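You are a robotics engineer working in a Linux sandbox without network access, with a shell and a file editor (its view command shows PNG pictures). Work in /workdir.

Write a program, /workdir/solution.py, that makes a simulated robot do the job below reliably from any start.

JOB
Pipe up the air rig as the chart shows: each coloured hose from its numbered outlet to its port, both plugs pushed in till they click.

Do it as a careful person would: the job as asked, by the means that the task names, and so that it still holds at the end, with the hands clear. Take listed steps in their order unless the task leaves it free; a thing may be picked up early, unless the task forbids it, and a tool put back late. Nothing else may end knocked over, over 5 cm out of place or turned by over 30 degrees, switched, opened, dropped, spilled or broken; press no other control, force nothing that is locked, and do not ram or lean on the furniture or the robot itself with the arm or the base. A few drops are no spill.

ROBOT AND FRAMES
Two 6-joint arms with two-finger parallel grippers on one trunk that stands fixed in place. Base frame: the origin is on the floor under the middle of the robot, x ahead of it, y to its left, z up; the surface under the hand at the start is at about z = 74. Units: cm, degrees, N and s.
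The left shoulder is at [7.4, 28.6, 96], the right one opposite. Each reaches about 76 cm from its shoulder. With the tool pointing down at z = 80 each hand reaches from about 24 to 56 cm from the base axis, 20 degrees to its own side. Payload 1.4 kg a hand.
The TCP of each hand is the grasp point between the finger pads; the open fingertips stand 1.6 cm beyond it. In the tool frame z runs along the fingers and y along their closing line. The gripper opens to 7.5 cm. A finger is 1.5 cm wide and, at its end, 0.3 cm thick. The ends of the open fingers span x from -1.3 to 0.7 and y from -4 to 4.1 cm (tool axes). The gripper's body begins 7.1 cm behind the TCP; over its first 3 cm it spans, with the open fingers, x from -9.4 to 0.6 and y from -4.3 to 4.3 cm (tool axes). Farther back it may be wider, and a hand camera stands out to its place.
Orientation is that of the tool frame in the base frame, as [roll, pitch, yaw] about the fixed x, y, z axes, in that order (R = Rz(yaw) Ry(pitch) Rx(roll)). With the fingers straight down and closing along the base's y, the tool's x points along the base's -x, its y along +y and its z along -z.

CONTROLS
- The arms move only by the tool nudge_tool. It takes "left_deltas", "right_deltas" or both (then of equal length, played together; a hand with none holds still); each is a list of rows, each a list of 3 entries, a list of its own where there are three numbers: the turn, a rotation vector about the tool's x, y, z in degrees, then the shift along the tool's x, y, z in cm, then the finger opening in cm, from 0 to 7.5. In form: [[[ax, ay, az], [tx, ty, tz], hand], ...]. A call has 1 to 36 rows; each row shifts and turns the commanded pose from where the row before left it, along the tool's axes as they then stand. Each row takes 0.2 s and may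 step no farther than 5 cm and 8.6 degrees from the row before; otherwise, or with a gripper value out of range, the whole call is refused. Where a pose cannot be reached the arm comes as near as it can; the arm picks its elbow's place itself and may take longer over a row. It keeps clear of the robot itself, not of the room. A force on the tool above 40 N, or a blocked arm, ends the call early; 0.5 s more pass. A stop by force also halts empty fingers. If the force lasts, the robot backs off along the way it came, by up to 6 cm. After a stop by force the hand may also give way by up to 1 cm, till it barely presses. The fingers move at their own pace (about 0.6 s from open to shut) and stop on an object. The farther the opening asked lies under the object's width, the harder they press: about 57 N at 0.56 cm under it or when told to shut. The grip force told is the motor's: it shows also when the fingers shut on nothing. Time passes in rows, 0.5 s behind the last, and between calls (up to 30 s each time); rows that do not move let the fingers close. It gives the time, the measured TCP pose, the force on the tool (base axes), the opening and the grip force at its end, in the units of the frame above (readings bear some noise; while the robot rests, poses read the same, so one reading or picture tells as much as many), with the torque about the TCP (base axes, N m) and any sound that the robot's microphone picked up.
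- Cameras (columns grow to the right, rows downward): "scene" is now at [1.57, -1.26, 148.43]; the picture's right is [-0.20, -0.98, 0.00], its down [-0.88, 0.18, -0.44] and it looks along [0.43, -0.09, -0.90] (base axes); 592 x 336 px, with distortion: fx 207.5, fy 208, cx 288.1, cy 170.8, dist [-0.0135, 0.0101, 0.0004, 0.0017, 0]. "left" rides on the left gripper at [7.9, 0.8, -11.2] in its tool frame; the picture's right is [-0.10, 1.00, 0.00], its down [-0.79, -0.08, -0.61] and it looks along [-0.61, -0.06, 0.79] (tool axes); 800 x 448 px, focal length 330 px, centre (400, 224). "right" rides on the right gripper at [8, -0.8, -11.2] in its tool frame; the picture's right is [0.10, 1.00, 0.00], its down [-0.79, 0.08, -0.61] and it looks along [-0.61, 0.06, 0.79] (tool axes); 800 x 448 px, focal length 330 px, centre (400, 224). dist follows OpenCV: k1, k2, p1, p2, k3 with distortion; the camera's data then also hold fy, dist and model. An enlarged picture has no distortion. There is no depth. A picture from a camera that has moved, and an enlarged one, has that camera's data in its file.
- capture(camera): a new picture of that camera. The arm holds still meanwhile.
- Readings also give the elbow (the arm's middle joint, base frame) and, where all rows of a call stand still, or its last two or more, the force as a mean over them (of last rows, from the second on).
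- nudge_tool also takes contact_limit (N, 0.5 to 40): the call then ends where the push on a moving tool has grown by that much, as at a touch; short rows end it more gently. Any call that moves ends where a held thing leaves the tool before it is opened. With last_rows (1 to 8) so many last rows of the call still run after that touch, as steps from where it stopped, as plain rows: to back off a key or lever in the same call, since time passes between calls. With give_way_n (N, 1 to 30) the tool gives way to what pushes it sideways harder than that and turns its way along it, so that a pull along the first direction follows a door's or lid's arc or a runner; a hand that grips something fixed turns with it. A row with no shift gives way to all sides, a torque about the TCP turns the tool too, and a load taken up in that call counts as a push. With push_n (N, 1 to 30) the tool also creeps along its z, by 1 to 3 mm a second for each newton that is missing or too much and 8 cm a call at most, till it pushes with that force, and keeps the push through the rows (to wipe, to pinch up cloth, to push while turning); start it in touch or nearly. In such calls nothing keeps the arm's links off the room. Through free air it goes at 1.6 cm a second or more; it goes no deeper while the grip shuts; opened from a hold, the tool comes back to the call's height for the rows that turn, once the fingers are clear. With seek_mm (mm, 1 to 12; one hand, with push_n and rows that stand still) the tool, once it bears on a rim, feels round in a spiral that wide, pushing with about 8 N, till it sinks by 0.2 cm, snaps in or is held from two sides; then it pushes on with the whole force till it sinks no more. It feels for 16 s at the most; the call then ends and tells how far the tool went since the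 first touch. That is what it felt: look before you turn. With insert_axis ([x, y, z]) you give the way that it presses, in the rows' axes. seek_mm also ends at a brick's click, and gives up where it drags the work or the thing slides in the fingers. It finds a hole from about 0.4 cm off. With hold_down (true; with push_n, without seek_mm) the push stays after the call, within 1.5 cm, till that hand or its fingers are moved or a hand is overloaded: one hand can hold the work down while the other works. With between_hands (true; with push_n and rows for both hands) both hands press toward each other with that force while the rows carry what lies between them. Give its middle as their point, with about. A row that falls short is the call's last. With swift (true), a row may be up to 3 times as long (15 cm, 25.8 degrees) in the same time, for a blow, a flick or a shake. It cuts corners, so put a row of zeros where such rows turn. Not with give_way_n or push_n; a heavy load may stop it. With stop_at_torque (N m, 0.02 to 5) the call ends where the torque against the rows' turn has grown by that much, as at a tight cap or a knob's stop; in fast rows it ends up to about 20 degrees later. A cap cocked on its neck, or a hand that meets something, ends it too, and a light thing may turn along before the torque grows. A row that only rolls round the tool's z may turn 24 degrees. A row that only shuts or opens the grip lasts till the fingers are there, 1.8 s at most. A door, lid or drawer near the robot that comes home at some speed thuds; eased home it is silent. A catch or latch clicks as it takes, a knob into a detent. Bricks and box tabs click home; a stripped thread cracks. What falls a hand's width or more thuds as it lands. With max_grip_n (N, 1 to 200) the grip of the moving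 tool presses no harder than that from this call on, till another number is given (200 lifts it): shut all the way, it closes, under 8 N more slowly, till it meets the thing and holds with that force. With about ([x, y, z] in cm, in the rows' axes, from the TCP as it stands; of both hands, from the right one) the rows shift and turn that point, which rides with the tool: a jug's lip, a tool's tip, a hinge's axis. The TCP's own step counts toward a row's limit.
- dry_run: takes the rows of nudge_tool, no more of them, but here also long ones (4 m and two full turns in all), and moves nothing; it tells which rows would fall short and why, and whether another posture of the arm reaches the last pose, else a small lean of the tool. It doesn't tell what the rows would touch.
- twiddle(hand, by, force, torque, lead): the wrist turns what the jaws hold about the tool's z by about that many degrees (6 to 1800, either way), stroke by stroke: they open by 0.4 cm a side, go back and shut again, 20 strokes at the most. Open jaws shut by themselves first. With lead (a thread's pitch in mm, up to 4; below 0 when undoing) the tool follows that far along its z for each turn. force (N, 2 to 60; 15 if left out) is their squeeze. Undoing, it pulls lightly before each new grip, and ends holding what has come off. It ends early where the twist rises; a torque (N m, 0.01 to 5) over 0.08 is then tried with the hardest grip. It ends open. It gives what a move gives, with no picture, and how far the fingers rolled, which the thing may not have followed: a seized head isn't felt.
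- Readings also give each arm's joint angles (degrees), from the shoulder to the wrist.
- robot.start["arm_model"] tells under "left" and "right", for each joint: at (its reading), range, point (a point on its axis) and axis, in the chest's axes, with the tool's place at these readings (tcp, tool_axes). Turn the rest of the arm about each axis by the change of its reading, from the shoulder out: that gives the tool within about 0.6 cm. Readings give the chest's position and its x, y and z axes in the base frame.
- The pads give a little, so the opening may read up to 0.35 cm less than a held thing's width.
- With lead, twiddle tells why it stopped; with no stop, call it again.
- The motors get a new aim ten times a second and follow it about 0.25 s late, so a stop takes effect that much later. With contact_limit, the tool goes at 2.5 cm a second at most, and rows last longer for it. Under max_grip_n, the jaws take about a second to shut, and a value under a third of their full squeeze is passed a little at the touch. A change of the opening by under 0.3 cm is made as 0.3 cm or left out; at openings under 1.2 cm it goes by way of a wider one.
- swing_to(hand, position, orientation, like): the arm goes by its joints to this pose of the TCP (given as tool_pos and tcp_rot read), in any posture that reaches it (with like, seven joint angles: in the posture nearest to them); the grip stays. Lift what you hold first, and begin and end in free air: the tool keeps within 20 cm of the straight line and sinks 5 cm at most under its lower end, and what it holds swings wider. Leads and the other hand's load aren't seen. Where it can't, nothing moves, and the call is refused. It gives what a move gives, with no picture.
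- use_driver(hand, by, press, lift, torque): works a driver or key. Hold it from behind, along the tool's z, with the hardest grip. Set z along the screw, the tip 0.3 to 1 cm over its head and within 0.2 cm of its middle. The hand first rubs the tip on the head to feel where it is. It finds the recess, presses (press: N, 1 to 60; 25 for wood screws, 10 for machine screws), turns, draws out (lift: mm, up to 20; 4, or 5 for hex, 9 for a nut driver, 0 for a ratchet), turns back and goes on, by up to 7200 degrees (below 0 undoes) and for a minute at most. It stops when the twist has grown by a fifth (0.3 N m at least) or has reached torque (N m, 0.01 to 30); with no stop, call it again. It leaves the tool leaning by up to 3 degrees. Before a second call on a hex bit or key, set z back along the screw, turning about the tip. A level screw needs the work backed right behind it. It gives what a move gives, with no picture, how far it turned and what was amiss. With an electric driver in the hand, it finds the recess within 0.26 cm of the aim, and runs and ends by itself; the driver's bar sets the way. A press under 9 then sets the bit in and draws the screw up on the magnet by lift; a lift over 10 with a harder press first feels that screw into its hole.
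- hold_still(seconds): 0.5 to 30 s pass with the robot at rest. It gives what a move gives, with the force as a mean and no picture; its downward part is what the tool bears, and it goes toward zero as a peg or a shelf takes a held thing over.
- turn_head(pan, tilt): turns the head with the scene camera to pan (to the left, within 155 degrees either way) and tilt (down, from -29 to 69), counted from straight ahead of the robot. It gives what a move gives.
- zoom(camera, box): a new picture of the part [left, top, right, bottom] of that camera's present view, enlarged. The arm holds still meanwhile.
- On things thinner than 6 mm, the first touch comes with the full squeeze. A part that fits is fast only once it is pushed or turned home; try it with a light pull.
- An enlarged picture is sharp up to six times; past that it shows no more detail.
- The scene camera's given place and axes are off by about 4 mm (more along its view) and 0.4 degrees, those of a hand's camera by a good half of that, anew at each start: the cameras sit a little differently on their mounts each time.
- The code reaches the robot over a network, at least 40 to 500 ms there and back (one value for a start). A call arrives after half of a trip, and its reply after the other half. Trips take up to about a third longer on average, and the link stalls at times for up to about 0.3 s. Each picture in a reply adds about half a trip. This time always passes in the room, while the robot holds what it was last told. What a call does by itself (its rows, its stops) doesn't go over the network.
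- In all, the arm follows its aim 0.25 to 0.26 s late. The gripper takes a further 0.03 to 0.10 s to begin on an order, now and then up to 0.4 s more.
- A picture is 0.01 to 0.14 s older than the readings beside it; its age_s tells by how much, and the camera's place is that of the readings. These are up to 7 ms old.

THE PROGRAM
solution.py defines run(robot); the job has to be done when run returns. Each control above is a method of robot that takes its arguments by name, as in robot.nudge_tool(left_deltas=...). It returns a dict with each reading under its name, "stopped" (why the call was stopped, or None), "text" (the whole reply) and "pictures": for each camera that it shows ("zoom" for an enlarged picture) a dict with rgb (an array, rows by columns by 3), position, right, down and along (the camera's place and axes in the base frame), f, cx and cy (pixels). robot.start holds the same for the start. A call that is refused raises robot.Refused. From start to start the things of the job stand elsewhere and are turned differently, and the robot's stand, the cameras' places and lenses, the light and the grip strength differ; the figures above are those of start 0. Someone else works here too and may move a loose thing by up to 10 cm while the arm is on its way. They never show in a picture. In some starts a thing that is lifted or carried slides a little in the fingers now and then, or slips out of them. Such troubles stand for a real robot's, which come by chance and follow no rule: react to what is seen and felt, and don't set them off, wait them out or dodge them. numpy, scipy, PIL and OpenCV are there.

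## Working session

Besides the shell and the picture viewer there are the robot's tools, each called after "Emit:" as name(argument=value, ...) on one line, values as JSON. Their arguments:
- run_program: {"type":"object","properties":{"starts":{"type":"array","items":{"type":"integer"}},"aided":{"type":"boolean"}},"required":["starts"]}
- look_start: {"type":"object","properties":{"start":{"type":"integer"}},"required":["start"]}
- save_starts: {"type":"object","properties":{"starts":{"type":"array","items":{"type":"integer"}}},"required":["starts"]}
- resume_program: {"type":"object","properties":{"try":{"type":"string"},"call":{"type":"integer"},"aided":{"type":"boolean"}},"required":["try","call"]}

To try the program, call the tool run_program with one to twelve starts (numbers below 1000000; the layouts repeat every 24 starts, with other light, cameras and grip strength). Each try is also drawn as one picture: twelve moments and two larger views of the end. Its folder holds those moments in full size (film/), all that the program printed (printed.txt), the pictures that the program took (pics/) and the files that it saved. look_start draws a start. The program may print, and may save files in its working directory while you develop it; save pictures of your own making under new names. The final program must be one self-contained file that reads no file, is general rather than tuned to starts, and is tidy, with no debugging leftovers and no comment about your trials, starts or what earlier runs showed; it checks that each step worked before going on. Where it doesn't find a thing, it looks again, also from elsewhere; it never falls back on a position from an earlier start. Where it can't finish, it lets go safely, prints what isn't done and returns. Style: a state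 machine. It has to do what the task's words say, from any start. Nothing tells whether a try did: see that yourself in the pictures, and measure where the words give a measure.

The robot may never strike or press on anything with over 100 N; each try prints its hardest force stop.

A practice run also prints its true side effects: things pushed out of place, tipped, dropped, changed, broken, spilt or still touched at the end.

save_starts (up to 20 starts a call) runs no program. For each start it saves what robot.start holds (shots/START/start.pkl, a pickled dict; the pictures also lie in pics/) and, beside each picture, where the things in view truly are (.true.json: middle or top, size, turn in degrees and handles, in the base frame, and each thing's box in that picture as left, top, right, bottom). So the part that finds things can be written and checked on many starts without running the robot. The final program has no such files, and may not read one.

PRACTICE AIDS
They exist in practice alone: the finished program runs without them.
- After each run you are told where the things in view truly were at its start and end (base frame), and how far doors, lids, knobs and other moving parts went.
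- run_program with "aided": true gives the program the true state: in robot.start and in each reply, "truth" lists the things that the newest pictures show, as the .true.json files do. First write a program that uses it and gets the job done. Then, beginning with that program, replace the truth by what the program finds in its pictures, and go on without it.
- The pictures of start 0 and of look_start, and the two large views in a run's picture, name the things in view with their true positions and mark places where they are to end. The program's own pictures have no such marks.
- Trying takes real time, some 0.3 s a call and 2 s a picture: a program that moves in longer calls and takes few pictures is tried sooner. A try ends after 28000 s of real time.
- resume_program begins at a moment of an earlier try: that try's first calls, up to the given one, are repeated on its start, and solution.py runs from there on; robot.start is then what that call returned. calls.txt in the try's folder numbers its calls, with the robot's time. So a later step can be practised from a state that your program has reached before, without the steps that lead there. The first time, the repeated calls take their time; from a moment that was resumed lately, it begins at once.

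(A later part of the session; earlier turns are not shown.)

```bash
cd /workdir; cat src/20_rig.py src/25_chart.py src/30_plug.py
```

```text
# ---------------------------------------------------------------- the rig

class Rig:
    """The rig's place, and the calibration of both arms on the blue rings of its sockets."""
    SOCKETS = {"LID UP": 18.2, "LID DOWN": 13.2, "1": 7.6, "2": 3.8, "3": 0.0, "4": -3.8, "5": -7.6,
               "CLAMP SHUT": -13.8, "SWING OVER": -20.4, "SWING HOME": -25.4}  # leftward from outlet 3
    HEIGHT = TABLE + 3.55
    # how far an arm may be off: its joints, its camera's turn and shift, its base
    PRIOR = np.r_[[0.5, 0.5, 0.5, 2.5, 2.0, 2.5], [0.22] * 3, [0.15, 0.15, 0.45], [0.8, 0.3, 0.2]]
    SLACK = np.array([0.15, 0.08, 0.08, 0.15, 0.15, 0.15])  # and each joint in one picture
    FINGERTIPS = np.array([[0.57, -3.9, 1.27], [0.57, 3.9, 1.27]])  # as measure_fingertips sees them, tool axes

    def __init__(self, arms):
        self.arms = arms
        self.place = None  # x, y and heading at the ring of outlet 3
        self.sightings = []  # (view, socket names, pixels)
        self.fingertips = []  # (view, pixels)

    @property
    def axes(self):
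        """Into the face, to the left and up."""
        return frame(self.place[2])

    def point(self, local):
        return np.array([self.place[0], self.place[1], self.HEIGHT]) + np.asarray(local, float) @ self.axes.T

    def local(self, points):
        return (points - self.point([0, 0, 0])) @ self.axes

    def socket(self, name):
        return self.point([0, self.SOCKETS[name], 0])

    def find(self, view):
        """Adds a view whose rings alone tell which socket is which; says whether they do."""
        pixels = ring_blobs(view)
        names = self.name_rings(view.on_level(pixels, self.HEIGHT)) if len(pixels) >= 6 else {}
        if not names:
            return False
        pixels = pixels[list(names.values())]
        if self.place is None:
            offsets = np.array([self.SOCKETS[name] for name in names])
            x, y, _ = view.on_level(pixels, self.HEIGHT).mean(axis=0)
            self.place = np.array([x, y - offsets.mean(), 0.0])
        self.sightings.append((view, list(names), pixels))
        self.calibrate()
        self.sightings.pop()
        return self.add(view, reach=1.0)

    def name_rings(self, points):
        """Socket names for ring places, by their spacing; nothing unless one naming is clearly best."""
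        offsets = np.array(list(self.SOCKETS.values()))
        namings = {}
        for i, j in itertools.permutations(range(len(points)), 2):
            line = points[i] - points[j]
            length = np.linalg.norm(line)
            if length < 8 or abs(heading_of(line) - 90) > 35:
                continue
            along, beside = (points - points[j]) @ line / length, np.cross(points - points[j], line)[:, 2] / length
            for a, b in itertools.combinations(offsets, 2):
                if 0.75 < length / (a - b) < 1.33:
                    miss = np.hypot(along * (a - b) / length + b - offsets[:, None], beside)
                    pairs = tuple((s, miss[s].argmin()) for s in np.flatnonzero(miss.min(axis=1) < 0.5))
                    namings[pairs] = len(pairs)
        best = max(namings, key=namings.get, default=())
        rival = max((n for pairs, n in namings.items() if len(set(pairs) & set(best)) < 2), default=0)
        if len(best) < 6 or rival >= len(best):
            return {}
        return {list(self.SOCKETS)[s]: i for s, i in best}

    def add(self, view, names=SOCKETS, reach=0.6):
        """Measures the rings near where they are expected, and calibrates anew."""
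        view.place_camera()
        seen = {name: self.measure_ring(view, name, reach) for name in names}
        seen = {name: pixel for name, pixel in seen.items() if pixel is not None}
        if len(seen) < 2:
            return False
        self.sightings.append((view, list(seen), np.array(list(seen.values()))))
        self.calibrate()
        good = [name for name in seen if np.linalg.norm(view.project(self.socket(name)) - seen[name]) < 1.2]
        if len(good) < len(seen):
            self.sightings.pop()
            if len(good) >= 2:
                self.sightings.append((view, good, np.array([seen[name] for name in good])))
            self.calibrate()
        return len(good) >= 2

    def face_patch(self, view, name, half, cell, picture=None):
        """The picture of the face round a socket as seen from straight ahead, or None."""
        ticks = np.arange(-round(half / cell), round(half / cell) + 1) * cell
        left, up = np.meshgrid(ticks, ticks)
        pixels = view.project(self.point(np.dstack([0 * left, left + self.SOCKETS[name], up])))
        if not view.holds(pixels[len(ticks) // 2, len(ticks) // 2], 8):
            return None
        return view.sample(pixels, picture)

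    def measure_ring(self, view, name, reach):
        """The pixel of a ring's middle, or None where it is not plainly seen."""
        cell = 0.04
        sight = self.socket(name) - view.position
        distance = np.linalg.norm(sight)
        if distance > 55 or sight @ self.axes[:, 0] < 0.45 * distance:
            return None
        patch = self.face_patch(view, name, 1.2 + reach, cell)
        if patch is None:
            return None
        radius = np.hypot(*np.mgrid[-30:31, -30:31]) * cell
        blur = 0.9 * distance / view.f / cell
        ring = cv2.GaussianBlur(np.float32((radius > 0.75) & (radius < 1.0)), (0, 0), blur)
        score = cv2.matchTemplate(np.clip(blueness(patch), 0, 0.4), ring, cv2.TM_CCOEFF_NORMED)
        peak = peak_of(score)
        if peak is None or score.max() < 0.75:
            return None
        left, up = (peak - (len(score) - 1) / 2) * cell
        return view.project(self.point([0, left + self.SOCKETS[name], up]))

    def measure_fingertips(self, views):
        """Finds the open fingers' ends in views of one camera; they tell how it sits on the hand."""
        view = views[0]
        light = np.max([other.colours.max(axis=2) for other in views], axis=0)
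        pixels, expected = [], view.project(view.tool[0] + self.FINGERTIPS @ view.tool[1].T)
        for pixel in np.int32(expected):
            (left, top), (right, bottom) = pixel - 28, pixel + 28
            window = cv2.resize(light[top:bottom, left:right], None, fx=4, fy=4, interpolation=cv2.INTER_CUBIC)
            dark, bright = np.percentile(window, [3, 70])
            _, blobs, stats, _ = cv2.connectedComponentsWithStats(np.uint8(window < (dark + bright) / 2))
            finger = np.argwhere(blobs == 1 + stats[1:, cv2.CC_STAT_AREA].argmax())
            if dark > 0.6 * bright or finger[0, 0] == 0:
                return False
            pixels.append((finger[:960, ::-1].mean(axis=0) + 0.5) / 4 - 0.5 + [left, top])
        if abs(np.diff(pixels - expected, axis=0)[0, 1]) > 4:
            return False
        self.fingertips.append((view, np.array(pixels)))
        return True

    def calibrate(self):
        """Fits the rig's place and the errors of both arms to all the rings and fingertips seen."""
        arms = list(self.arms.values())
        prior = np.r_[self.PRIOR, self.PRIOR, 100.0, 100.0, 10.0]
        for _ in range(4):
            state = np.concatenate([np.r_[arm.offset, arm.mount, arm.base] for arm in arms] + [self.place])
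            normal = np.diag(prior ** -2.0)
            pull = -normal @ np.r_[state[:30], 0, 0, state[32]]
            for view, pixels in self.fingertips:
                view.place_camera()
                points = view.tool[0] + self.FINGERTIPS @ view.tool[1].T
                slopes = np.zeros((4, 33))
                slopes[:, 15 * arms.index(view.arm) + 6:][:, :6] = view.slopes(points)[0][:, 6:12]
                normal += slopes.T @ slopes / 0.7 ** 2
                pull += slopes.T @ (pixels - view.project(points)).ravel() / 0.7 ** 2
            for view, names, pixels in self.sightings:
                points = np.array([self.socket(name) for name in names])
                view.slack = np.zeros(6)
                view.place_camera()
                miss = (pixels - view.project(points)).ravel()
                by_arm, by_point = view.slopes(points)
                slopes = np.zeros((len(miss), 33))
                slopes[:, 15 * arms.index(view.arm):][:, :15] = by_arm
                slopes[:, 30:32] = by_point[:, :, :2].reshape(-1, 2)
                swing = np.cross(UP, points - self.point([0, 0, 0])) * np.pi / 180
                slopes[:, 32] = np.einsum("nij,nj->ni", by_point, swing).ravel()
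                by_slack = by_arm[:, :6] * self.SLACK
                loose = by_slack @ by_slack.T
                noise = np.full(len(miss), 0.25 ** 2)
                left_over = noise * np.linalg.solve(loose + np.diag(noise), miss)
                weight = np.linalg.inv(loose + np.diag(noise + left_over ** 2))
                normal += slopes.T @ weight @ slopes
                pull += slopes.T @ weight @ miss
                view.slack = self.SLACK * (by_slack.T @ weight @ miss)
            change = np.linalg.solve(normal, pull)
            state += change
            for arm, errors in zip(arms, state[:30].reshape(2, 15)):
                arm.offset, arm.mount, arm.base = np.split(errors, [6, 12])
            self.place = state[30:]
            if np.abs(change).max() < 0.02:
                break
        for view, _, _ in self.sightings:
            view.place_camera()


def blueness(rgb):
    return (rgb[..., 2] - rgb[..., 0]) / (rgb[..., 2] + rgb[..., 0] + 0.1)


def peak_of(score):
    """The column and row of a map's highest point, or None where that is at its edge."""
    row, column = np.unravel_index(score.argmax(), score.shape)
    if not (0 < row < score.shape[0] - 1 and 0 < column < score.shape[1] - 1):
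        return None
    lines = score[row, column - 1:column + 2], score[row - 1:row + 2, column]
    return np.array([column, row]) + [(a - c) / (2 * (a - 2 * b + c) - 1e-9) for a, b, c in lines]


def ring_blobs(view):
    """The pixels of all blue rings in a picture."""
    blue = cv2.resize(blueness(view.colours), None, fx=3, fy=3, interpolation=cv2.INTER_CUBIC)
    found = []
    for threshold in (0.08, 0.13, 0.19):
        contours, nesting = cv2.findContours(np.uint8(blue > threshold), cv2.RETR_CCOMP, cv2.CHAIN_APPROX_NONE)
        for index, inner in enumerate(contours):
            parent = nesting[0][index][3]
            if parent < 0 or len(inner) < 20:
                continue
            outer = contours[parent]
            middle, size, _ = cv2.fitEllipse(outer)
            pixel = (np.array(middle) + 0.5) / 3 - 0.5
            area = cv2.contourArea(outer)
            if (abs(area / (np.pi / 4 * size[0] * size[1] + 1) - 1) < 0.05 and cv2.contourArea(inner) > 0.15 * area
                    and all(np.linalg.norm(pixel - other) > 4 for other in found)):
                found.append(pixel)
    return np.array(found).reshape(-1, 2)



# ---------------------------------------------------------------- the chart

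OUTLETS = [name for name in Rig.SOCKETS if name.isdigit()]
PORTS = [name for name in Rig.SOCKETS if not name.isdigit()]
CHART_CELL = 0.1


def chart_patch(view, rig):
    """The picture of what stands behind the rig, leaning back like a chart, as seen from straight ahead."""
    left, up = np.meshgrid(np.arange(42, -36, -CHART_CELL), np.arange(30, 0, -CHART_CELL))
    return view.sample(view.project(rig.point(np.dstack([17 + 0.37 * up, left, 0.93 * up + TABLE - Rig.HEIGHT]))))


def chart_bars(patch):
    """The left and right end of each colour's bar, or None unless they all stand in one column."""
    bars = {}
    for colour in sorted(COLOURS, key=lambda colour: colour == "black"):
        strength = cv2.morphologyEx(tint(patch, colour), cv2.MORPH_TOPHAT, np.ones((21, 1)))
        mask = cv2.morphologyEx(np.uint8(strength > 0.35), cv2.MORPH_OPEN, np.ones((3, 25)))
        count, blobs, stats, middles = cv2.connectedComponentsWithStats(mask)
        fits = [k for k in range(1, count) if 90 < stats[k, cv2.CC_STAT_WIDTH] < 200 and stats[k, cv2.CC_STAT_HEIGHT] < 28
                and all(abs(middles[k, 0] - ends[:, 0].mean()) < 40 and abs(middles[k, 1] - ends[:, 1].mean()) > 20
                        for ends in bars.values())]
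        if not fits:
            return None
        rows, columns = np.nonzero(blobs == max(fits, key=lambda k: strength[blobs == k].sum()))
        ends = np.array([columns.min(), columns.max()])
        bars[colour] = np.c_[ends, np.polyval(np.polyfit(columns, rows, 1), ends)]
    return bars


def shape_of(ink):
    """The ink of a word, stretched to a fixed size; the product of two such shapes tells how alike they are."""
    left, top, width, height = cv2.boundingRect(np.uint8(ink > 0.5))
    shape = cv2.resize(np.float32(ink[top:top + height, left:left + width]), (48, 16), interpolation=cv2.INTER_AREA)
    shape = cv2.GaussianBlur(shape, (0, 0), 1.2)
    return unit((shape - shape.mean()).ravel())


def printed(word):
    canvas = np.zeros((80, 260), np.uint8)
    return shape_of(cv2.putText(canvas, word, (10, 60), cv2.FONT_HERSHEY_SIMPLEX, 2, 255, 7) / 255)


def last_word(patch, ends):
    """The shape of the last word in the box to the right of a bar."""
    along, across = np.meshgrid(np.arange(1.03, 2.24, 0.004), np.arange(-0.12, 0.12, 0.004))
    way = ends[1] - ends[0]
    pixels = ends[0] + along[..., None] * way + across[..., None] * [0, way[0]]
    grey = cv2.remap(patch.mean(axis=2), np.float32(pixels), None, cv2.INTER_CUBIC)
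    dark, paper = np.percentile(grey, [2, 70])
    ink = np.clip((paper - grey) / (paper - dark + 1e-6), 0, 1)
    _, blobs, stats, _ = cv2.connectedComponentsWithStats(np.uint8(ink > 0.5))
    letters = np.isin(blobs, [k for k, (_, top, _, height, area) in enumerate(stats)
                              if top > 0 and 18 < height < 44 and area > 80])
    columns = np.flatnonzero(letters.any(axis=0))
    if len(columns) == 0:
        return np.zeros(48 * 16)
    gaps = np.flatnonzero(np.diff(columns) > 11)
    letters[:, :columns[gaps[-1] + 1 if len(gaps) else 0]] = False
    return shape_of(ink * cv2.dilate(np.uint8(letters), np.ones((3, 3))))


def chart_in(view, rig):
    """The outlet and the port of each colour, or None unless the view shows them plainly.
    The chart has a row for each outlet, in the order of their numbers."""
    patch = chart_patch(view, rig)
    bars = chart_bars(patch)
    if bars is None:
        return None
    colours = sorted(bars, key=lambda colour: bars[colour][:, 1].mean())
    words = np.array([printed(name.split()[-1]) for name in PORTS])
    likeness = np.array([words @ last_word(patch, bars[colour]) for colour in colours])
    rows, columns = linear_sum_assignment(-likeness)
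    if np.sum(likeness[rows, columns] > 0.7) < len(rows) - 1:
        return None
    return {colour: (outlet, PORTS[column]) for colour, outlet, column in zip(colours, OUTLETS, columns)}

# ---------------------------------------------------------------- plugs

COLOURS = ("blue", "red", "yellow", "black", "green")
HOSE_RADIUS = 0.25
SLEEVE_RADIUS = 0.65
TIP = 3.03  # from the sleeve's middle to the tip of the nose
TAIL = 1.92  # and to where the hose begins


def tint(rgb, colour):
    """How much each pixel has of a hose colour, however bright the light; for black, how dark it is."""
    red, green, blue = np.moveaxis(np.log(rgb + np.float32(0.03)), -1, 0)
    if colour == "red":
        return red - green - 0.5 * np.abs(green - blue)
    if colour == "green":
        return green - np.maximum(red, blue)
    if colour == "blue":
        return blue - red
    if colour == "yellow":
        return np.minimum(red, green) - blue - 0.1
    return -np.maximum(np.maximum(red, green), blue)


def plug_part(sides, *rings):
    """The corners of a convex part of the plug, from (place along the axis, radius) of its rings."""
    angles = (np.arange(sides) + 0.5) * 2 * np.pi / sides
    return np.vstack([np.c_[np.full(sides, x), r * np.cos(angles), r * np.sin(angles)] for x, r in rings])


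PLUG_PARTS = [  # from the hose to the nose: corners, and whether it has the hose's colour
    (plug_part(12, (-TAIL - 1.0, HOSE_RADIUS), (-TAIL - 0.02, HOSE_RADIUS)), True),
    (plug_part(16, (-TAIL - 0.02, 0.34), (-TAIL, 0.34)), True),
    (plug_part(16, (-TAIL, 0.36), (-1.13, 0.47)), False),
    (plug_part(8, (-1.13, 0.704), (1.13, 0.704)), True),
    (plug_part(16, (1.13, 0.61), (1.63, 0.61)), False),
    (plug_part(16, (1.63, 0.3), (TIP - 0.2, 0.3), (TIP, 0.2)), False),
]


class Plug:
    """A plug's colour and pose: the middle of its sleeve, and axes with x toward the nose."""

    def __init__(self, colour, place, axes, score=0.0):
        self.colour, self.place, self.axes, self.score = colour, place, axes, score

    @property
    def heading(self):
        return heading_of(self.axes[:, 0])

    def point(self, along):
        return self.place + along * self.axes[:, 0]

    def outline(self, view, spacing=0.14):
        """Points on the plug's edges that a view shows (plug axes), the edges' directions, and their kind:
        1 where the hose's colour lies inside the edge, -1 where it lies outside, 0 between greys."""
        camera = (view.position - self.place) @ self.axes
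        parts = sorted(PLUG_PARTS, key=lambda part: max(part[0][:, 0].min() - camera[0], camera[0] - part[0][:, 0].max()))
        hulls = []
        for corners, _ in parts:
            pixels = view.project(self.place + corners @ self.axes.T)
            order = cv2.convexHull(np.float32(pixels), returnPoints=False)[:, 0]
            hulls.append((corners[order], pixels[order]))
        scale = view.f / np.linalg.norm(camera)
        found = []
        for k, (corners, pixels) in enumerate(hulls):
            lengths = np.linalg.norm(np.roll(pixels, -1, axis=0) - pixels, axis=1)
            marks = np.arange(spacing / 2, lengths.sum() / scale, spacing) * scale
            side = np.searchsorted(np.cumsum(lengths), marks)
            ways = (np.roll(corners, -1, axis=0) - corners)[side]
            points = corners[side] + ways * (1 - (np.cumsum(lengths)[side] - marks) / lengths[side])[:, None]
            spots = view.project(self.place + points @ self.axes.T)
            within = [depth_inside(other, spots) / scale for _, other in hulls]
            shown = points[:, 0] > -TAIL - 0.95
            for nearer in within[:k]:
                shown &= nearer < -0.03
            behind = np.zeros(len(points))
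            for other in range(len(parts) - 1, k, -1):
                behind[within[other] > 0.02] = parts[other][1]
            kind = parts[k][1] - behind
            shown &= (kind != 0) | (not parts[k][1])
            found.append((points[shown], unit(ways[shown]), kind[shown]))
        return [np.concatenate(column) for column in zip(*found)]


def depth_inside(polygon, spots):
    """How far spots lie inside a convex polygon; below zero outside it."""
    sides = unit(np.roll(polygon, -1, axis=0) - polygon)
    away = spots[:, None] - polygon
    return (sides[:, 0] * away[..., 1] - sides[:, 1] * away[..., 0]).min(axis=1)


class Edges:
    """The edges of a view round a plug, blurred by some length, to hold poses of the plug against."""

    def __init__(self, view, plug, blur):
        self.view = view
        scale = view.f / np.linalg.norm(plug.place - view.position)
        middle = view.project(plug.place)
        self.corner = np.clip(middle - 6 * scale, 0, np.array(view.rgb.shape[1::-1]) - 8).astype(int)
        end = np.maximum(middle + 6 * scale, self.corner + 8).astype(int)
        crop = view.colours[self.corner[1]:end[1], self.corner[0]:end[0]]
        sigma = max(blur * scale, 0.5)
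        layers = cv2.GaussianBlur(np.dstack([tint(crop, plug.colour), tint(crop, "black")]), (0, 0), sigma)
        slopes = [cv2.Sobel(layers, cv2.CV_32F, dx, 1 - dx) for dx in (1, 0)]
        self.slopes = np.dstack(slopes) * np.float32(np.hypot(sigma, 0.8) * 2.5 / 8)
        self.points, self.ways, self.kind = plug.outline(view)

    def scores(self, places, axes):
        """How well the outline lies on edges for each of many poses, from 0 to 1."""
        points = places[:, None] + self.points @ axes.transpose(0, 2, 1)
        pixels = self.view.project(points)
        ways = unit(self.view.project(points + 0.1 * self.ways @ axes.transpose(0, 2, 1)) - pixels)
        slopes = self.view.sample(pixels - self.corner, self.slopes)
        inward = slopes[..., 2:] * ways[..., :1] - slopes[..., :2] * ways[..., 1:]
        hue = inward[..., 0] * self.kind
        grey = np.abs(inward[..., 1])
        fits = np.where(self.kind != 0, hue / (np.abs(hue) + 0.3), 0.6 * grey / (grey + 0.15))
        return (fits * self.view.holds(pixels, 1)).sum(axis=1) / np.where(self.kind != 0, 1.0, 0.6).sum()


def fit_plug(views, plug, spread, blurs=(0.2, 0.1, 0.04), draws=150):
    """The pose near a plug's that best suits the views. The spread says how far it may lie off:
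    along, to the left and up (plug axes), then by turns about the left and the up axis."""
    random = np.random.default_rng(0)
    spread = np.array(spread, float)
    mean, cover = np.zeros(5), np.diag(spread ** 2 + 1e-10)
    best = plug

    def poses(changes):
        turns = Rotation.from_rotvec(np.c_[0 * changes[:, 0], changes[:, 3:]], degrees=True).as_matrix()
        return plug.place + changes[:, :3] @ plug.axes.T, plug.axes @ turns

    for blur in blurs:
        edges = [Edges(view, best, blur) for view in views]
        for _ in range(4):
            changes = np.vstack([mean, random.multivariate_normal(mean, cover, draws, method="cholesky")])
            scores = np.mean([edge.scores(*poses(changes)) for edge in edges], axis=0)
            ranks = np.argsort(-scores + 0.002 * ((changes / (spread + 1e-5)) ** 2).sum(axis=1))
            elite = changes[ranks[:draws // 8]]
            cover = 0.8 * (elite - mean).T @ (elite - mean) / len(elite) + 0.2 * cover
            mean = elite[:draws // 20].mean(axis=0)
        places, axes = poses(mean[None])
        best = Plug(plug.colour, places[0], axes[0], np.mean([edge.scores(places, axes)[0] for edge in edges]))
        cover = cover + np.diag((0.15 * spread) ** 2) * blur / blurs[0]
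    return best
```

```bash
cd /workdir; cat src/40_bench.py src/50_hand.py
```

```text
# ---------------------------------------------------------------- the bench

BARE, OTHER, UNSEEN = 5, 6, 7  # labels beside those of the five colours


def box(xs, ys, zs):
    return np.array(list(itertools.product(xs, ys, zs)), float)


RIG_PARTS = [box((0, 6.6), (-28.8, 21.4), (-3.6, 2.9)), box((0.6, 6.6), (-29.2, 22.6), (2.9, 7.6))]  # rig axes


def gripper_parts(opening):
    """The corners of the gripper's convex parts, in tool axes."""
    parts = [box((-9.6, 0.7), (-4.6, 4.6), (-14.0, -6.6))]
    for side in (-1, 1):
        inner, tip, root = side * opening / 2, side * (opening / 2 + 0.35), side * (opening / 2 + 2.4)
        parts.append(np.vstack([box((-0.7, 0.4), (inner, tip), (1.6,)), box((0.9,), (inner, root), (-6.3,)),
                                box((-6.3,), (inner, root), (-4.7,))]))
        parts.append(box((-9.6, 0.9), (inner, root), (-7.5, -5.4)))
    return parts


def paint(canvas, view, corners, value, margin=0):
    """Fills the outline of a convex body in a picture."""
    if view.depth(corners).max() > 1:
        front, back = (corners[(view.depth(corners) > 1) == side] for side in (True, False))
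        cuts = [a + (b - a) * (view.depth(a) - 1) / (view.depth(a) - view.depth(b)) for a in front for b in back]
        hull = cv2.convexHull(np.int32(np.round(view.project(np.vstack([front] + cuts)))))
        cv2.fillConvexPoly(canvas, hull, value)
        if margin:
            cv2.polylines(canvas, [hull], True, value, 2 * margin)


def colour_labels(view):
    """Gives each pixel a label by its colour: a hose colour's index, BARE bench, or something OTHER."""
    colours = view.colours
    light = colours.max(axis=2)
    small = cv2.resize(light, None, fx=0.25, fy=0.25, interpolation=cv2.INTER_AREA)
    bench = cv2.morphologyEx(small, cv2.MORPH_CLOSE, cv2.getStructuringElement(cv2.MORPH_ELLIPSE, (17, 17)))
    bench = cv2.resize(cv2.blur(bench, (5, 5)), light.shape[::-1])
    labels = np.full(light.shape, OTHER, np.uint8)
    warmth = cv2.blur(colours[..., 0] - colours[..., 2], (5, 5)) / (light + 0.03)
    labels[(warmth > 0.04) & (light > 0.5 * bench)] = BARE
    labels[light < 0.42 * bench] = COLOURS.index("black")
    for colour, least in (("yellow", 0.4), ("green", 0.2), ("blue", 0.25), ("red", 0.3)):
        labels[tint(colours, colour) > least] = COLOURS.index(colour)
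    return labels


def label_view(view, rig):
    """Labels a view's pixels, with UNSEEN for the robot, and notes which of them cannot show the bench."""
    labels = colour_labels(view)
    for part in gripper_parts(view.opening):
        paint(labels, view, view.tool[0] + part @ view.tool[1].T, UNSEEN, 5)
    place, axes, _, joints = view.arm.other.links(view.arm.other.q)
    paint(labels, view, place + box((-10, 10), (-7, 7), (-22, 2.5)) @ axes.T, UNSEEN, 5)
    paint(labels, view, (joints[2:5, None] + box(*[(-5, 5)] * 3)).reshape(-1, 3), UNSEEN, 5)
    view.rig_labels = labels.copy()
    for part in RIG_PARTS:
        paint(labels, view, rig.point(part), UNSEEN, 2)
    rows, columns = np.indices(labels.shape)
    ground = view.on_level(np.dstack([columns, rows]), TABLE)
    local = rig.local(ground)
    behind = (local[..., 0] > 3) & (local[..., 1] > -27) & (local[..., 1] < 20)
    far = np.linalg.norm(ground - view.position, axis=2) > 65
    labels[behind | far | (local[..., 0] > 26) | (ground[..., 0] < 14)] = UNSEEN
    view.labels = labels


def plug_shown(views, rig, name, colour):
    """Whether the views show a plug of this colour in a socket; None where too few of them see that place."""
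    points = rig.socket(name) + box((-2.5, -2.1, -1.7, -1.3), (-0.25, 0, 0.25), (0.3,)) @ rig.axes.T
    shares = []
    for view in views:
        pixels = view.project(points)
        if np.linalg.norm(points[0] - view.position) < 45 and view.holds(pixels, 2).all():
            labels = view.rig_labels[tuple(np.int32(np.round(pixels)).T[::-1])]
            if (labels != UNSEEN).all():
                shares.append(np.mean(labels == COLOURS.index(colour)))
    return np.median(shares) > 0.45 if len(shares) >= 2 else None


def likeness(view, labels, colour, places, headings):
    """How well the labels suit a plug lying at each of these poses, up to 1."""
    marks = [(-0.8, 0, 1), (0, 0, 1), (0.8, 0, 1), (-0.6, 0.4, 1), (-0.6, -0.4, 1), (0.6, 0.4, 1), (0.6, -0.4, 1),
             (-2.6, 0, 2), (-3.2, 0, 2), (2.7, 0, -2), (3.6, 0, -2), (-2.7, 0.9, -1), (-2.7, -0.9, -1),
             (0, 1.4, -1), (0, -1.4, -1)]
    along, beside, weight = np.array(marks).T
    ahead = level(headings).T if np.ndim(headings) == 0 else np.array([level(h) for h in headings])
    points = places[:, None] + along[:, None] * ahead[:, None] + beside[:, None] * np.cross(UP, ahead)[:, None]
    mask = cv2.GaussianBlur(np.float32(labels == COLOURS.index(colour)), (0, 0), 1.0)
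    return view.sample(view.project(points), mask) @ weight / weight.clip(0).sum()


def spot_plugs(view, labels, colour, height=TABLE + SLEEVE_RADIUS):
    """The plugs of a colour that lie on the bench in a view, the likeliest first."""
    inside = cv2.distanceTransform(np.uint8(labels == COLOURS.index(colour)), cv2.DIST_L2, 5)
    pixels = np.argwhere((inside > 2.5) & (inside >= cv2.dilate(inside, np.ones((5, 5)))))[:, ::-1]
    places = view.on_level(pixels, height)
    widths = (2 * inside[pixels[:, 1], pixels[:, 0]] - 1) * view.depth(places) / view.f
    tried, plugs = [], []
    for k in np.argsort(-widths):
        if not 0.85 < widths[k] < 2.4 or len(tried) > 7 or any(np.linalg.norm(places[k] - p) < 1.3 for p in tried):
            continue
        tried.append(places[k])
        trials = box((-0.6, -0.3, 0, 0.3, 0.6), (-0.6, -0.3, 0, 0.3, 0.6), range(0, 360, 10))
        spots = places[k] + trials * [1, 1, 0]
        likes = likeness(view, labels, colour, spots, trials[:, 2])
        if likes.max() > 0.5:
            best = likes.argmax()
            plug = fit_plug([view], Plug(colour, spots[best], frame(trials[best, 2])), [0.3, 0.2, 0, 0, 6], (0.15, 0.06), 80)
            plugs += [plug] if plug.score > 0.3 else []
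    plugs.sort(key=lambda plug: -plug.score)
    return [p for k, p in enumerate(plugs) if all(np.linalg.norm(p.place - q.place) > 1.1 for q in plugs[:k])]


def hide_plug(canvas, view, plug, value, margin=0.0):
    """Fills the outline of a plug in a picture, with a margin."""
    for corners, _ in PLUG_PARTS[1:]:
        paint(canvas, view, plug.place + corners @ plug.axes.T, value, int(round(margin * view.f / view.depth(plug.place))))


class Bench:
    """What some views show of the bench: the loose plugs, and a map of all that lies on it."""
    CELL = 0.25
    POINTS = np.dstack([*np.mgrid[14:86:CELL, -68:72:CELL], np.full((288, 560), TABLE + HOSE_RADIUS)])

    def __init__(self, rig, views, loose, filled):
        """loose: how many plugs of each colour to look for; filled: the colour in each socket that is done."""
        self.rig = rig
        self.plugs = [plug for colour, count in loose.items() for plug in self.gather(views, colour, filled)[:count]]
        self.map = np.full(self.POINTS.shape[:2], UNSEEN, np.uint8)
        best = np.zeros(self.map.shape)
        for view in views:
            labels = view.labels.copy()
            for plug in self.plugs:
                outline = np.zeros_like(labels)
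                hide_plug(outline, view, plug, 1, 0.3)
                labels[(outline > 0) & np.isin(labels, [COLOURS.index(plug.colour), COLOURS.index("black"), OTHER])] = BARE
            seen = cv2.remap(labels, np.float32(view.project(self.POINTS)), None, cv2.INTER_NEAREST, borderValue=UNSEEN)
            sharpness = (view.position[2] - TABLE) / ((self.POINTS - view.position) ** 2).sum(axis=2)
            better = (seen != UNSEEN) & (view.depth(self.POINTS) > 2) & (sharpness > best)
            self.map[better], best[better] = seen[better], sharpness[better]
        specks = cv2.morphologyEx(np.uint8(self.map == OTHER), cv2.MORPH_OPEN, np.ones((2, 2))) == 0
        self.map[(self.map == OTHER) & specks] = BARE
        self.local = rig.local(self.POINTS)
        self.fixed = np.zeros(self.map.shape, bool)  # under plugged plugs, and hoses on their way down from them
        for name, colour in filled.items():
            socket, tail = rig.socket(name), rig.socket(name) - 4 * rig.axes[:, 0]
            raised = (self.map == COLOURS.index(colour)) & self.near(tail, tail - 3 * rig.axes[:, 0], 3.5)
            self.fixed |= self.near(socket, tail, 1.5) | (cv2.dilate(np.uint8(raised), np.ones((7, 7))) > 0)

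    def gather(self, views, colour, filled):
        """The plugs of a colour that the views agree on, the surest first."""
        sockets = [self.rig.socket(name) - 1.8 * self.rig.axes[:, 0] for name in filled if filled[name] == colour]
        found = []
        for view in views:
            for plug in spot_plugs(view, view.labels, colour):
                sight = unit(plug.place - view.position)
                if all(np.linalg.norm(np.cross(sight, place - view.position)) > 1.6 for place in sockets):
                    found.append((plug.score * (30 / np.linalg.norm(plug.place - view.position)) ** 0.5, plug))
        found.sort(key=lambda pair: -pair[0])
        ranked = []
        for weight, plug in found:
            if all(np.linalg.norm(plug.place - other.place) > 1.25 for _, other in ranked):
                support = sum(w for w, other in found if np.linalg.norm(plug.place - other.place) < 1.25)
                ranked.append((weight + 0.3 * support, plug))
        return [plug for weight, plug in sorted(ranked, key=lambda pair: -pair[0]) if weight > 0.45]

    def guess_hidden(self, loose, filled):
        """Adds a plug without a score where a hose runs out of sight before its plug is found."""
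        for colour, count in loose.items():
            ends = [plug.point(-TAIL) for plug in self.plugs if plug.colour == colour]
            _, parts, stats, _ = cv2.connectedComponentsWithStats(np.uint8((self.map == COLOURS.index(colour)) & ~self.fixed))
            own = (parts > 0) & (stats[parts, cv2.CC_STAT_AREA] >= 12)
            if len(ends) >= count or not own.any():
                continue
            ends += [self.rig.socket(name) - 8 * self.rig.axes[:, 0] for name in filled if filled[name] == colour]
            points = self.POINTS[own]
            if ends:
                length = self.trace(colour, points[np.linalg.norm(points - ends[0], axis=1).argmin()])[own]
                end = points[np.where(np.isfinite(length), length, -1).argmax()]
            else:
                end = points[self.local[own][:, 0].argmax()]
            heading = heading_of(end - points[np.linalg.norm(points - end, axis=1) < 3].mean(axis=0))
            self.plugs.append(Plug(colour, end + TAIL * level(heading), frame(heading)))

    def cells(self, points):
        index = np.round((points[..., :2] - self.POINTS[0, 0, :2]) / self.CELL).astype(int)
        index = np.clip(index, 0, np.array(self.map.shape) - 1)
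        return index[..., 0], index[..., 1]

    def near(self, start, end, radius):
        """The cells within a radius of a stretch."""
        mask = np.zeros(self.map.shape, np.uint8)
        ends = [tuple(int(i) for i in self.cells(point)[::-1]) for point in (start, end)]
        return cv2.line(mask, *ends, 1, max(1, int(2 * radius / self.CELL))) > 0

    def room(self, own=None, passed=None):
        """Each cell's distance from the nearest thing, leaving out one plug and some cells."""
        taken = self.map != BARE
        if passed is not None:
            taken &= ~passed
        for plug in self.plugs:
            if plug is not own:
                taken |= self.near(plug.point(-1.3), plug.point(1.1), 0.7) | self.near(plug.place, plug.point(2.8), 0.35)
        return cv2.distanceTransform(np.uint8(~(taken | self.fixed)), cv2.DIST_L2, 5) * self.CELL

    def hose_at(self, plug):
        """The cells of a plug's own hose just behind it."""
        return (self.map == COLOURS.index(plug.colour)) & self.near(plug.place, plug.point(-6), 2.0)

    def trace(self, colour, start):
        """How far along a hose each of its cells lies from a point; it may pass under other things."""
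        own = self.map == COLOURS.index(colour)
        passable = (cv2.dilate(np.uint8(own), np.ones((9, 9))) > 0) & (self.map != BARE)
        passable = cv2.dilate(np.uint8(passable), np.ones((3, 3))) > 0
        front = self.near(start, start, 1.0)
        length = np.where(front, 0.0, np.inf)
        for step in range(1, int(46 / self.CELL)):
            kernel = cv2.getStructuringElement(cv2.MORPH_CROSS if step % 2 else cv2.MORPH_RECT, (3, 3))
            front = (cv2.dilate(np.uint8(front), kernel) > 0) & passable & np.isinf(length)
            length[front] = 1.0 + step * self.CELL
        return np.where(own, length, np.inf)

    def stretches(self, length):
        """Straight bits of a traced hose: place, heading toward the trace's start, and length from there."""
        found = []
        for along in np.arange(2.5, 40, 1.0):
            count, parts = cv2.connectedComponents(np.uint8(np.abs(length - along) < 1.3))
            for part in range(1, count):
                points, lengths = self.POINTS[parts == part], length[parts == part]
                if len(points) < 10:
                    continue
                spread, ways = np.linalg.eigh(np.cov(points[:, :2].T))
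                if spread[0] < 0.3 ** 2 and spread[1] > 0.55 ** 2:
                    way = -ways[:, 1] * np.sign(np.cov(points[:, :2] @ ways[:, 1], lengths)[0, 1])
                    found.append((points.mean(axis=0), heading_of(way), along))
        return found

    def stretch_at(self, colour, place, heading):
        """The place and heading of the bit of hose nearest to these, and its cells; None where there is none."""
        own = (self.map == COLOURS.index(colour)) & self.near(place - level(heading), place + level(heading), 1.5)
        if own.sum() < 10:
            return None
        parts = cv2.connectedComponents(np.uint8(own))[1]
        own = parts == parts[own][np.linalg.norm(self.POINTS[own] - place, axis=1).argmin()]
        points = self.POINTS[own]
        if len(points) < 10:
            return None
        way = np.linalg.eigh(np.cov(points.T))[1][:, 2]
        way *= np.sign(way @ level(heading))
        return points.mean(axis=0), heading_of(way), own


# ---------------------------------------------------------------- handling

GRIP = np.array([-0.45, 0.0, 1.33])  # where the middle of a held sleeve lies, tool axes
FINGER_END = box((-0.7, 0.4), (0,), (1.55,))
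PLUG_TILTS = (30.0, 35.0, 39.0)  # the hand leans so much on a plug that is to go in
PLUG_OPENINGS = (3.0, 2.5, 2.1)
HOSE_OPENINGS = (2.4, 1.8)
CARRY = TABLE + 9.5
DRAG = TABLE + 5.5  # a hose is drawn along at this height
NEAR_EDGE = -27.0  # nothing is laid down farther in front of the rig
LANE = -8.0  # the hand crosses the bench at least this far in front of the rig
KEEP_OUT = RIG_PARTS + [box((12, 40), (-26, 32), (-4, 30))]  # with the chart, rig axes
HAND_ZOOM = (290, 140, 510, 263)  # the part of a picture with the held plug and the socket ahead of it


def grip_pose(place, heading, tilt, gap=0.15):
    """The pose in which the fingers stand on both sides of a place, with a gap above the bench."""
    axes = hand_axes(heading, tilt)
    x, y, _ = place - axes @ GRIP
    return np.array([x, y, TABLE + gap - (FINGER_END @ axes[2]).min()]), axes


def shifted(pose, by):
    return pose[0] + by, pose[1]


def hand_points(opening):
    """Points all over the gripper and its camera, tool axes."""
    parts = gripper_parts(opening) + [box((0, 9.8), (-3, 3), (-15, -9.8))]
    shares = np.linspace(0, 1, 7)[:, None]
    return np.vstack([a + shares * (b - a) for part in parts for a, b in itertools.combinations(part, 2)])


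HAND_POINTS = hand_points(2.6)


def hand_fits(rig, pose):
    """Whether the hand in this pose is clear of the rig, the chart and the robot's stand."""
    points = pose[0] + HAND_POINTS @ pose[1].T
    local = rig.local(points)
    for part in KEEP_OUT:
        if ((local > part.min(axis=0) - 0.3) & (local < part.max(axis=0) + 0.3)).all(axis=1).any():
            return False
    return not ((points[:, 0] < 16.5) & (points[:, 2] < 92)).any()


def can_take(arm, rig, place, heading, tilt):
    pose = grip_pose(place, heading, tilt)
    return arm.reaches(pose) and hand_fits(rig, pose)


def finger_opening(bench, room, place, heading, openings):
    """The first of these openings at which both fingertips come down on bare bench, or None."""
    for opening in openings:
        marks = box((-1.3, -0.5, 0.3), (-opening / 2 - 0.15, -opening / 2 + 0.4, opening / 2 - 0.4, opening / 2 + 0.15), (0,))
        if room[bench.cells(place + marks @ frame(heading).T)].min() > 0.45:
            return opening
    return None


def within_reach(arm, pose):
    """This pose, or the nearest one toward the shoulder that the arm reaches."""
    inward = unit((arm.chain.points[0] - pose[0]) * [1, 1, 0])
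    for step in range(20):
        if arm.reaches(shifted(pose, step * inward), elbow=20):
            return shifted(pose, step * inward)
    raise Trouble("a pose is out of reach")


def route(arm, rig, start, end, height=None):
    """The poses from one to another: up, back to the lane in front of the rig, along it, in and down."""
    legs = []
    for place, axes in (start, end):
        depth = rig.local(place)[0]
        high = np.array([place[0], place[1], max(place[2], height or (CARRY if depth < -1 else CARRY + 4.5))])
        legs.append([within_reach(arm, (spot, axes)) for spot in (high, high - max(depth - LANE, 0) * rig.axes[:, 0])])
    poses = [start] + legs[0] + legs[1][::-1] + [end]
    return [b for a, b in zip(poses, poses[1:])
            if b is end or np.linalg.norm(a[0] - b[0]) > 0.3 or not np.allclose(a[1], b[1])]


def placing(held, place, axes):
    """The tool's pose that brings a held plug (given in tool axes) to a place, with these axes."""
    tool = axes @ held.axes.T
    return place - tool @ held.place, tool


def fit_held(view, held):
    """The pose of the plug between the fingers, in tool axes. One picture hardly tells
    how far off the plug is, so its sleeve is taken to be as high in the fingers as before."""
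    place, tool = view.tool
    guess = Plug(held.colour, place + tool @ held.place, tool @ held.axes)
    plug = fit_plug([view], guess, [0.4, 0.05, 0.03, 3.0, 0.8])
    return Plug(held.colour, (plug.place - place) @ tool, tool.T @ plug.axes, plug.score)


def find_hole(view, rig, name, held):
    """The middle of a socket as this view places it, seen between the fingers and over the held plug."""
    cell, half, reach = 0.02, 1.1, 0.6
    shown = np.ones(view.rgb.shape[:2], np.float32)
    for part in gripper_parts(view.opening - 0.1):
        paint(shown, view, view.tool[0] + part @ view.tool[1].T, 0, 3)
    hide_plug(shown, view, Plug(held.colour, view.tool[0] + view.tool[1] @ held.place, view.tool[1] @ held.axes), 0, 0.1)
    patch, shown = rig.face_patch(view, name, half + reach, cell), rig.face_patch(view, name, half + reach, cell, shown)
    if patch is None:
        return None, 0.0
    radius = np.hypot(*np.mgrid[-55:56, -55:56]) * cell
    layers = [(patch.mean(axis=2), np.interp(radius, [0.33, 0.39, 0.47], [0, 0.7, 1]), radius < 0.7),
              (blueness(patch), np.interp(radius, [0.72, 0.78, 0.97, 1.03], [0, 1, 1, 0]), (radius > 0.5) & (radius < half))]
    score = 0
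    for picture, pattern, window in layers:
        def total(a, b):
            return cv2.matchTemplate(np.float32(shown * a), np.float32(window * b), cv2.TM_CCORR)
        count, of_picture, of_pattern = total(1, 1) + 1, total(picture, 1), total(1, pattern)
        spread = (total(picture ** 2, 1) - of_picture ** 2 / count) * (total(1, pattern ** 2) - of_pattern ** 2 / count)
        score += (total(picture, pattern) - of_picture * of_pattern / count) / np.sqrt(np.maximum(spread, 1.0)) / 2
    peak = peak_of(score)
    if peak is None:
        return None, 0.0
    left, up = (peak - (len(score) - 1) / 2) * cell
    return rig.point([0, left + rig.SOCKETS[name], up]), score.max()
```

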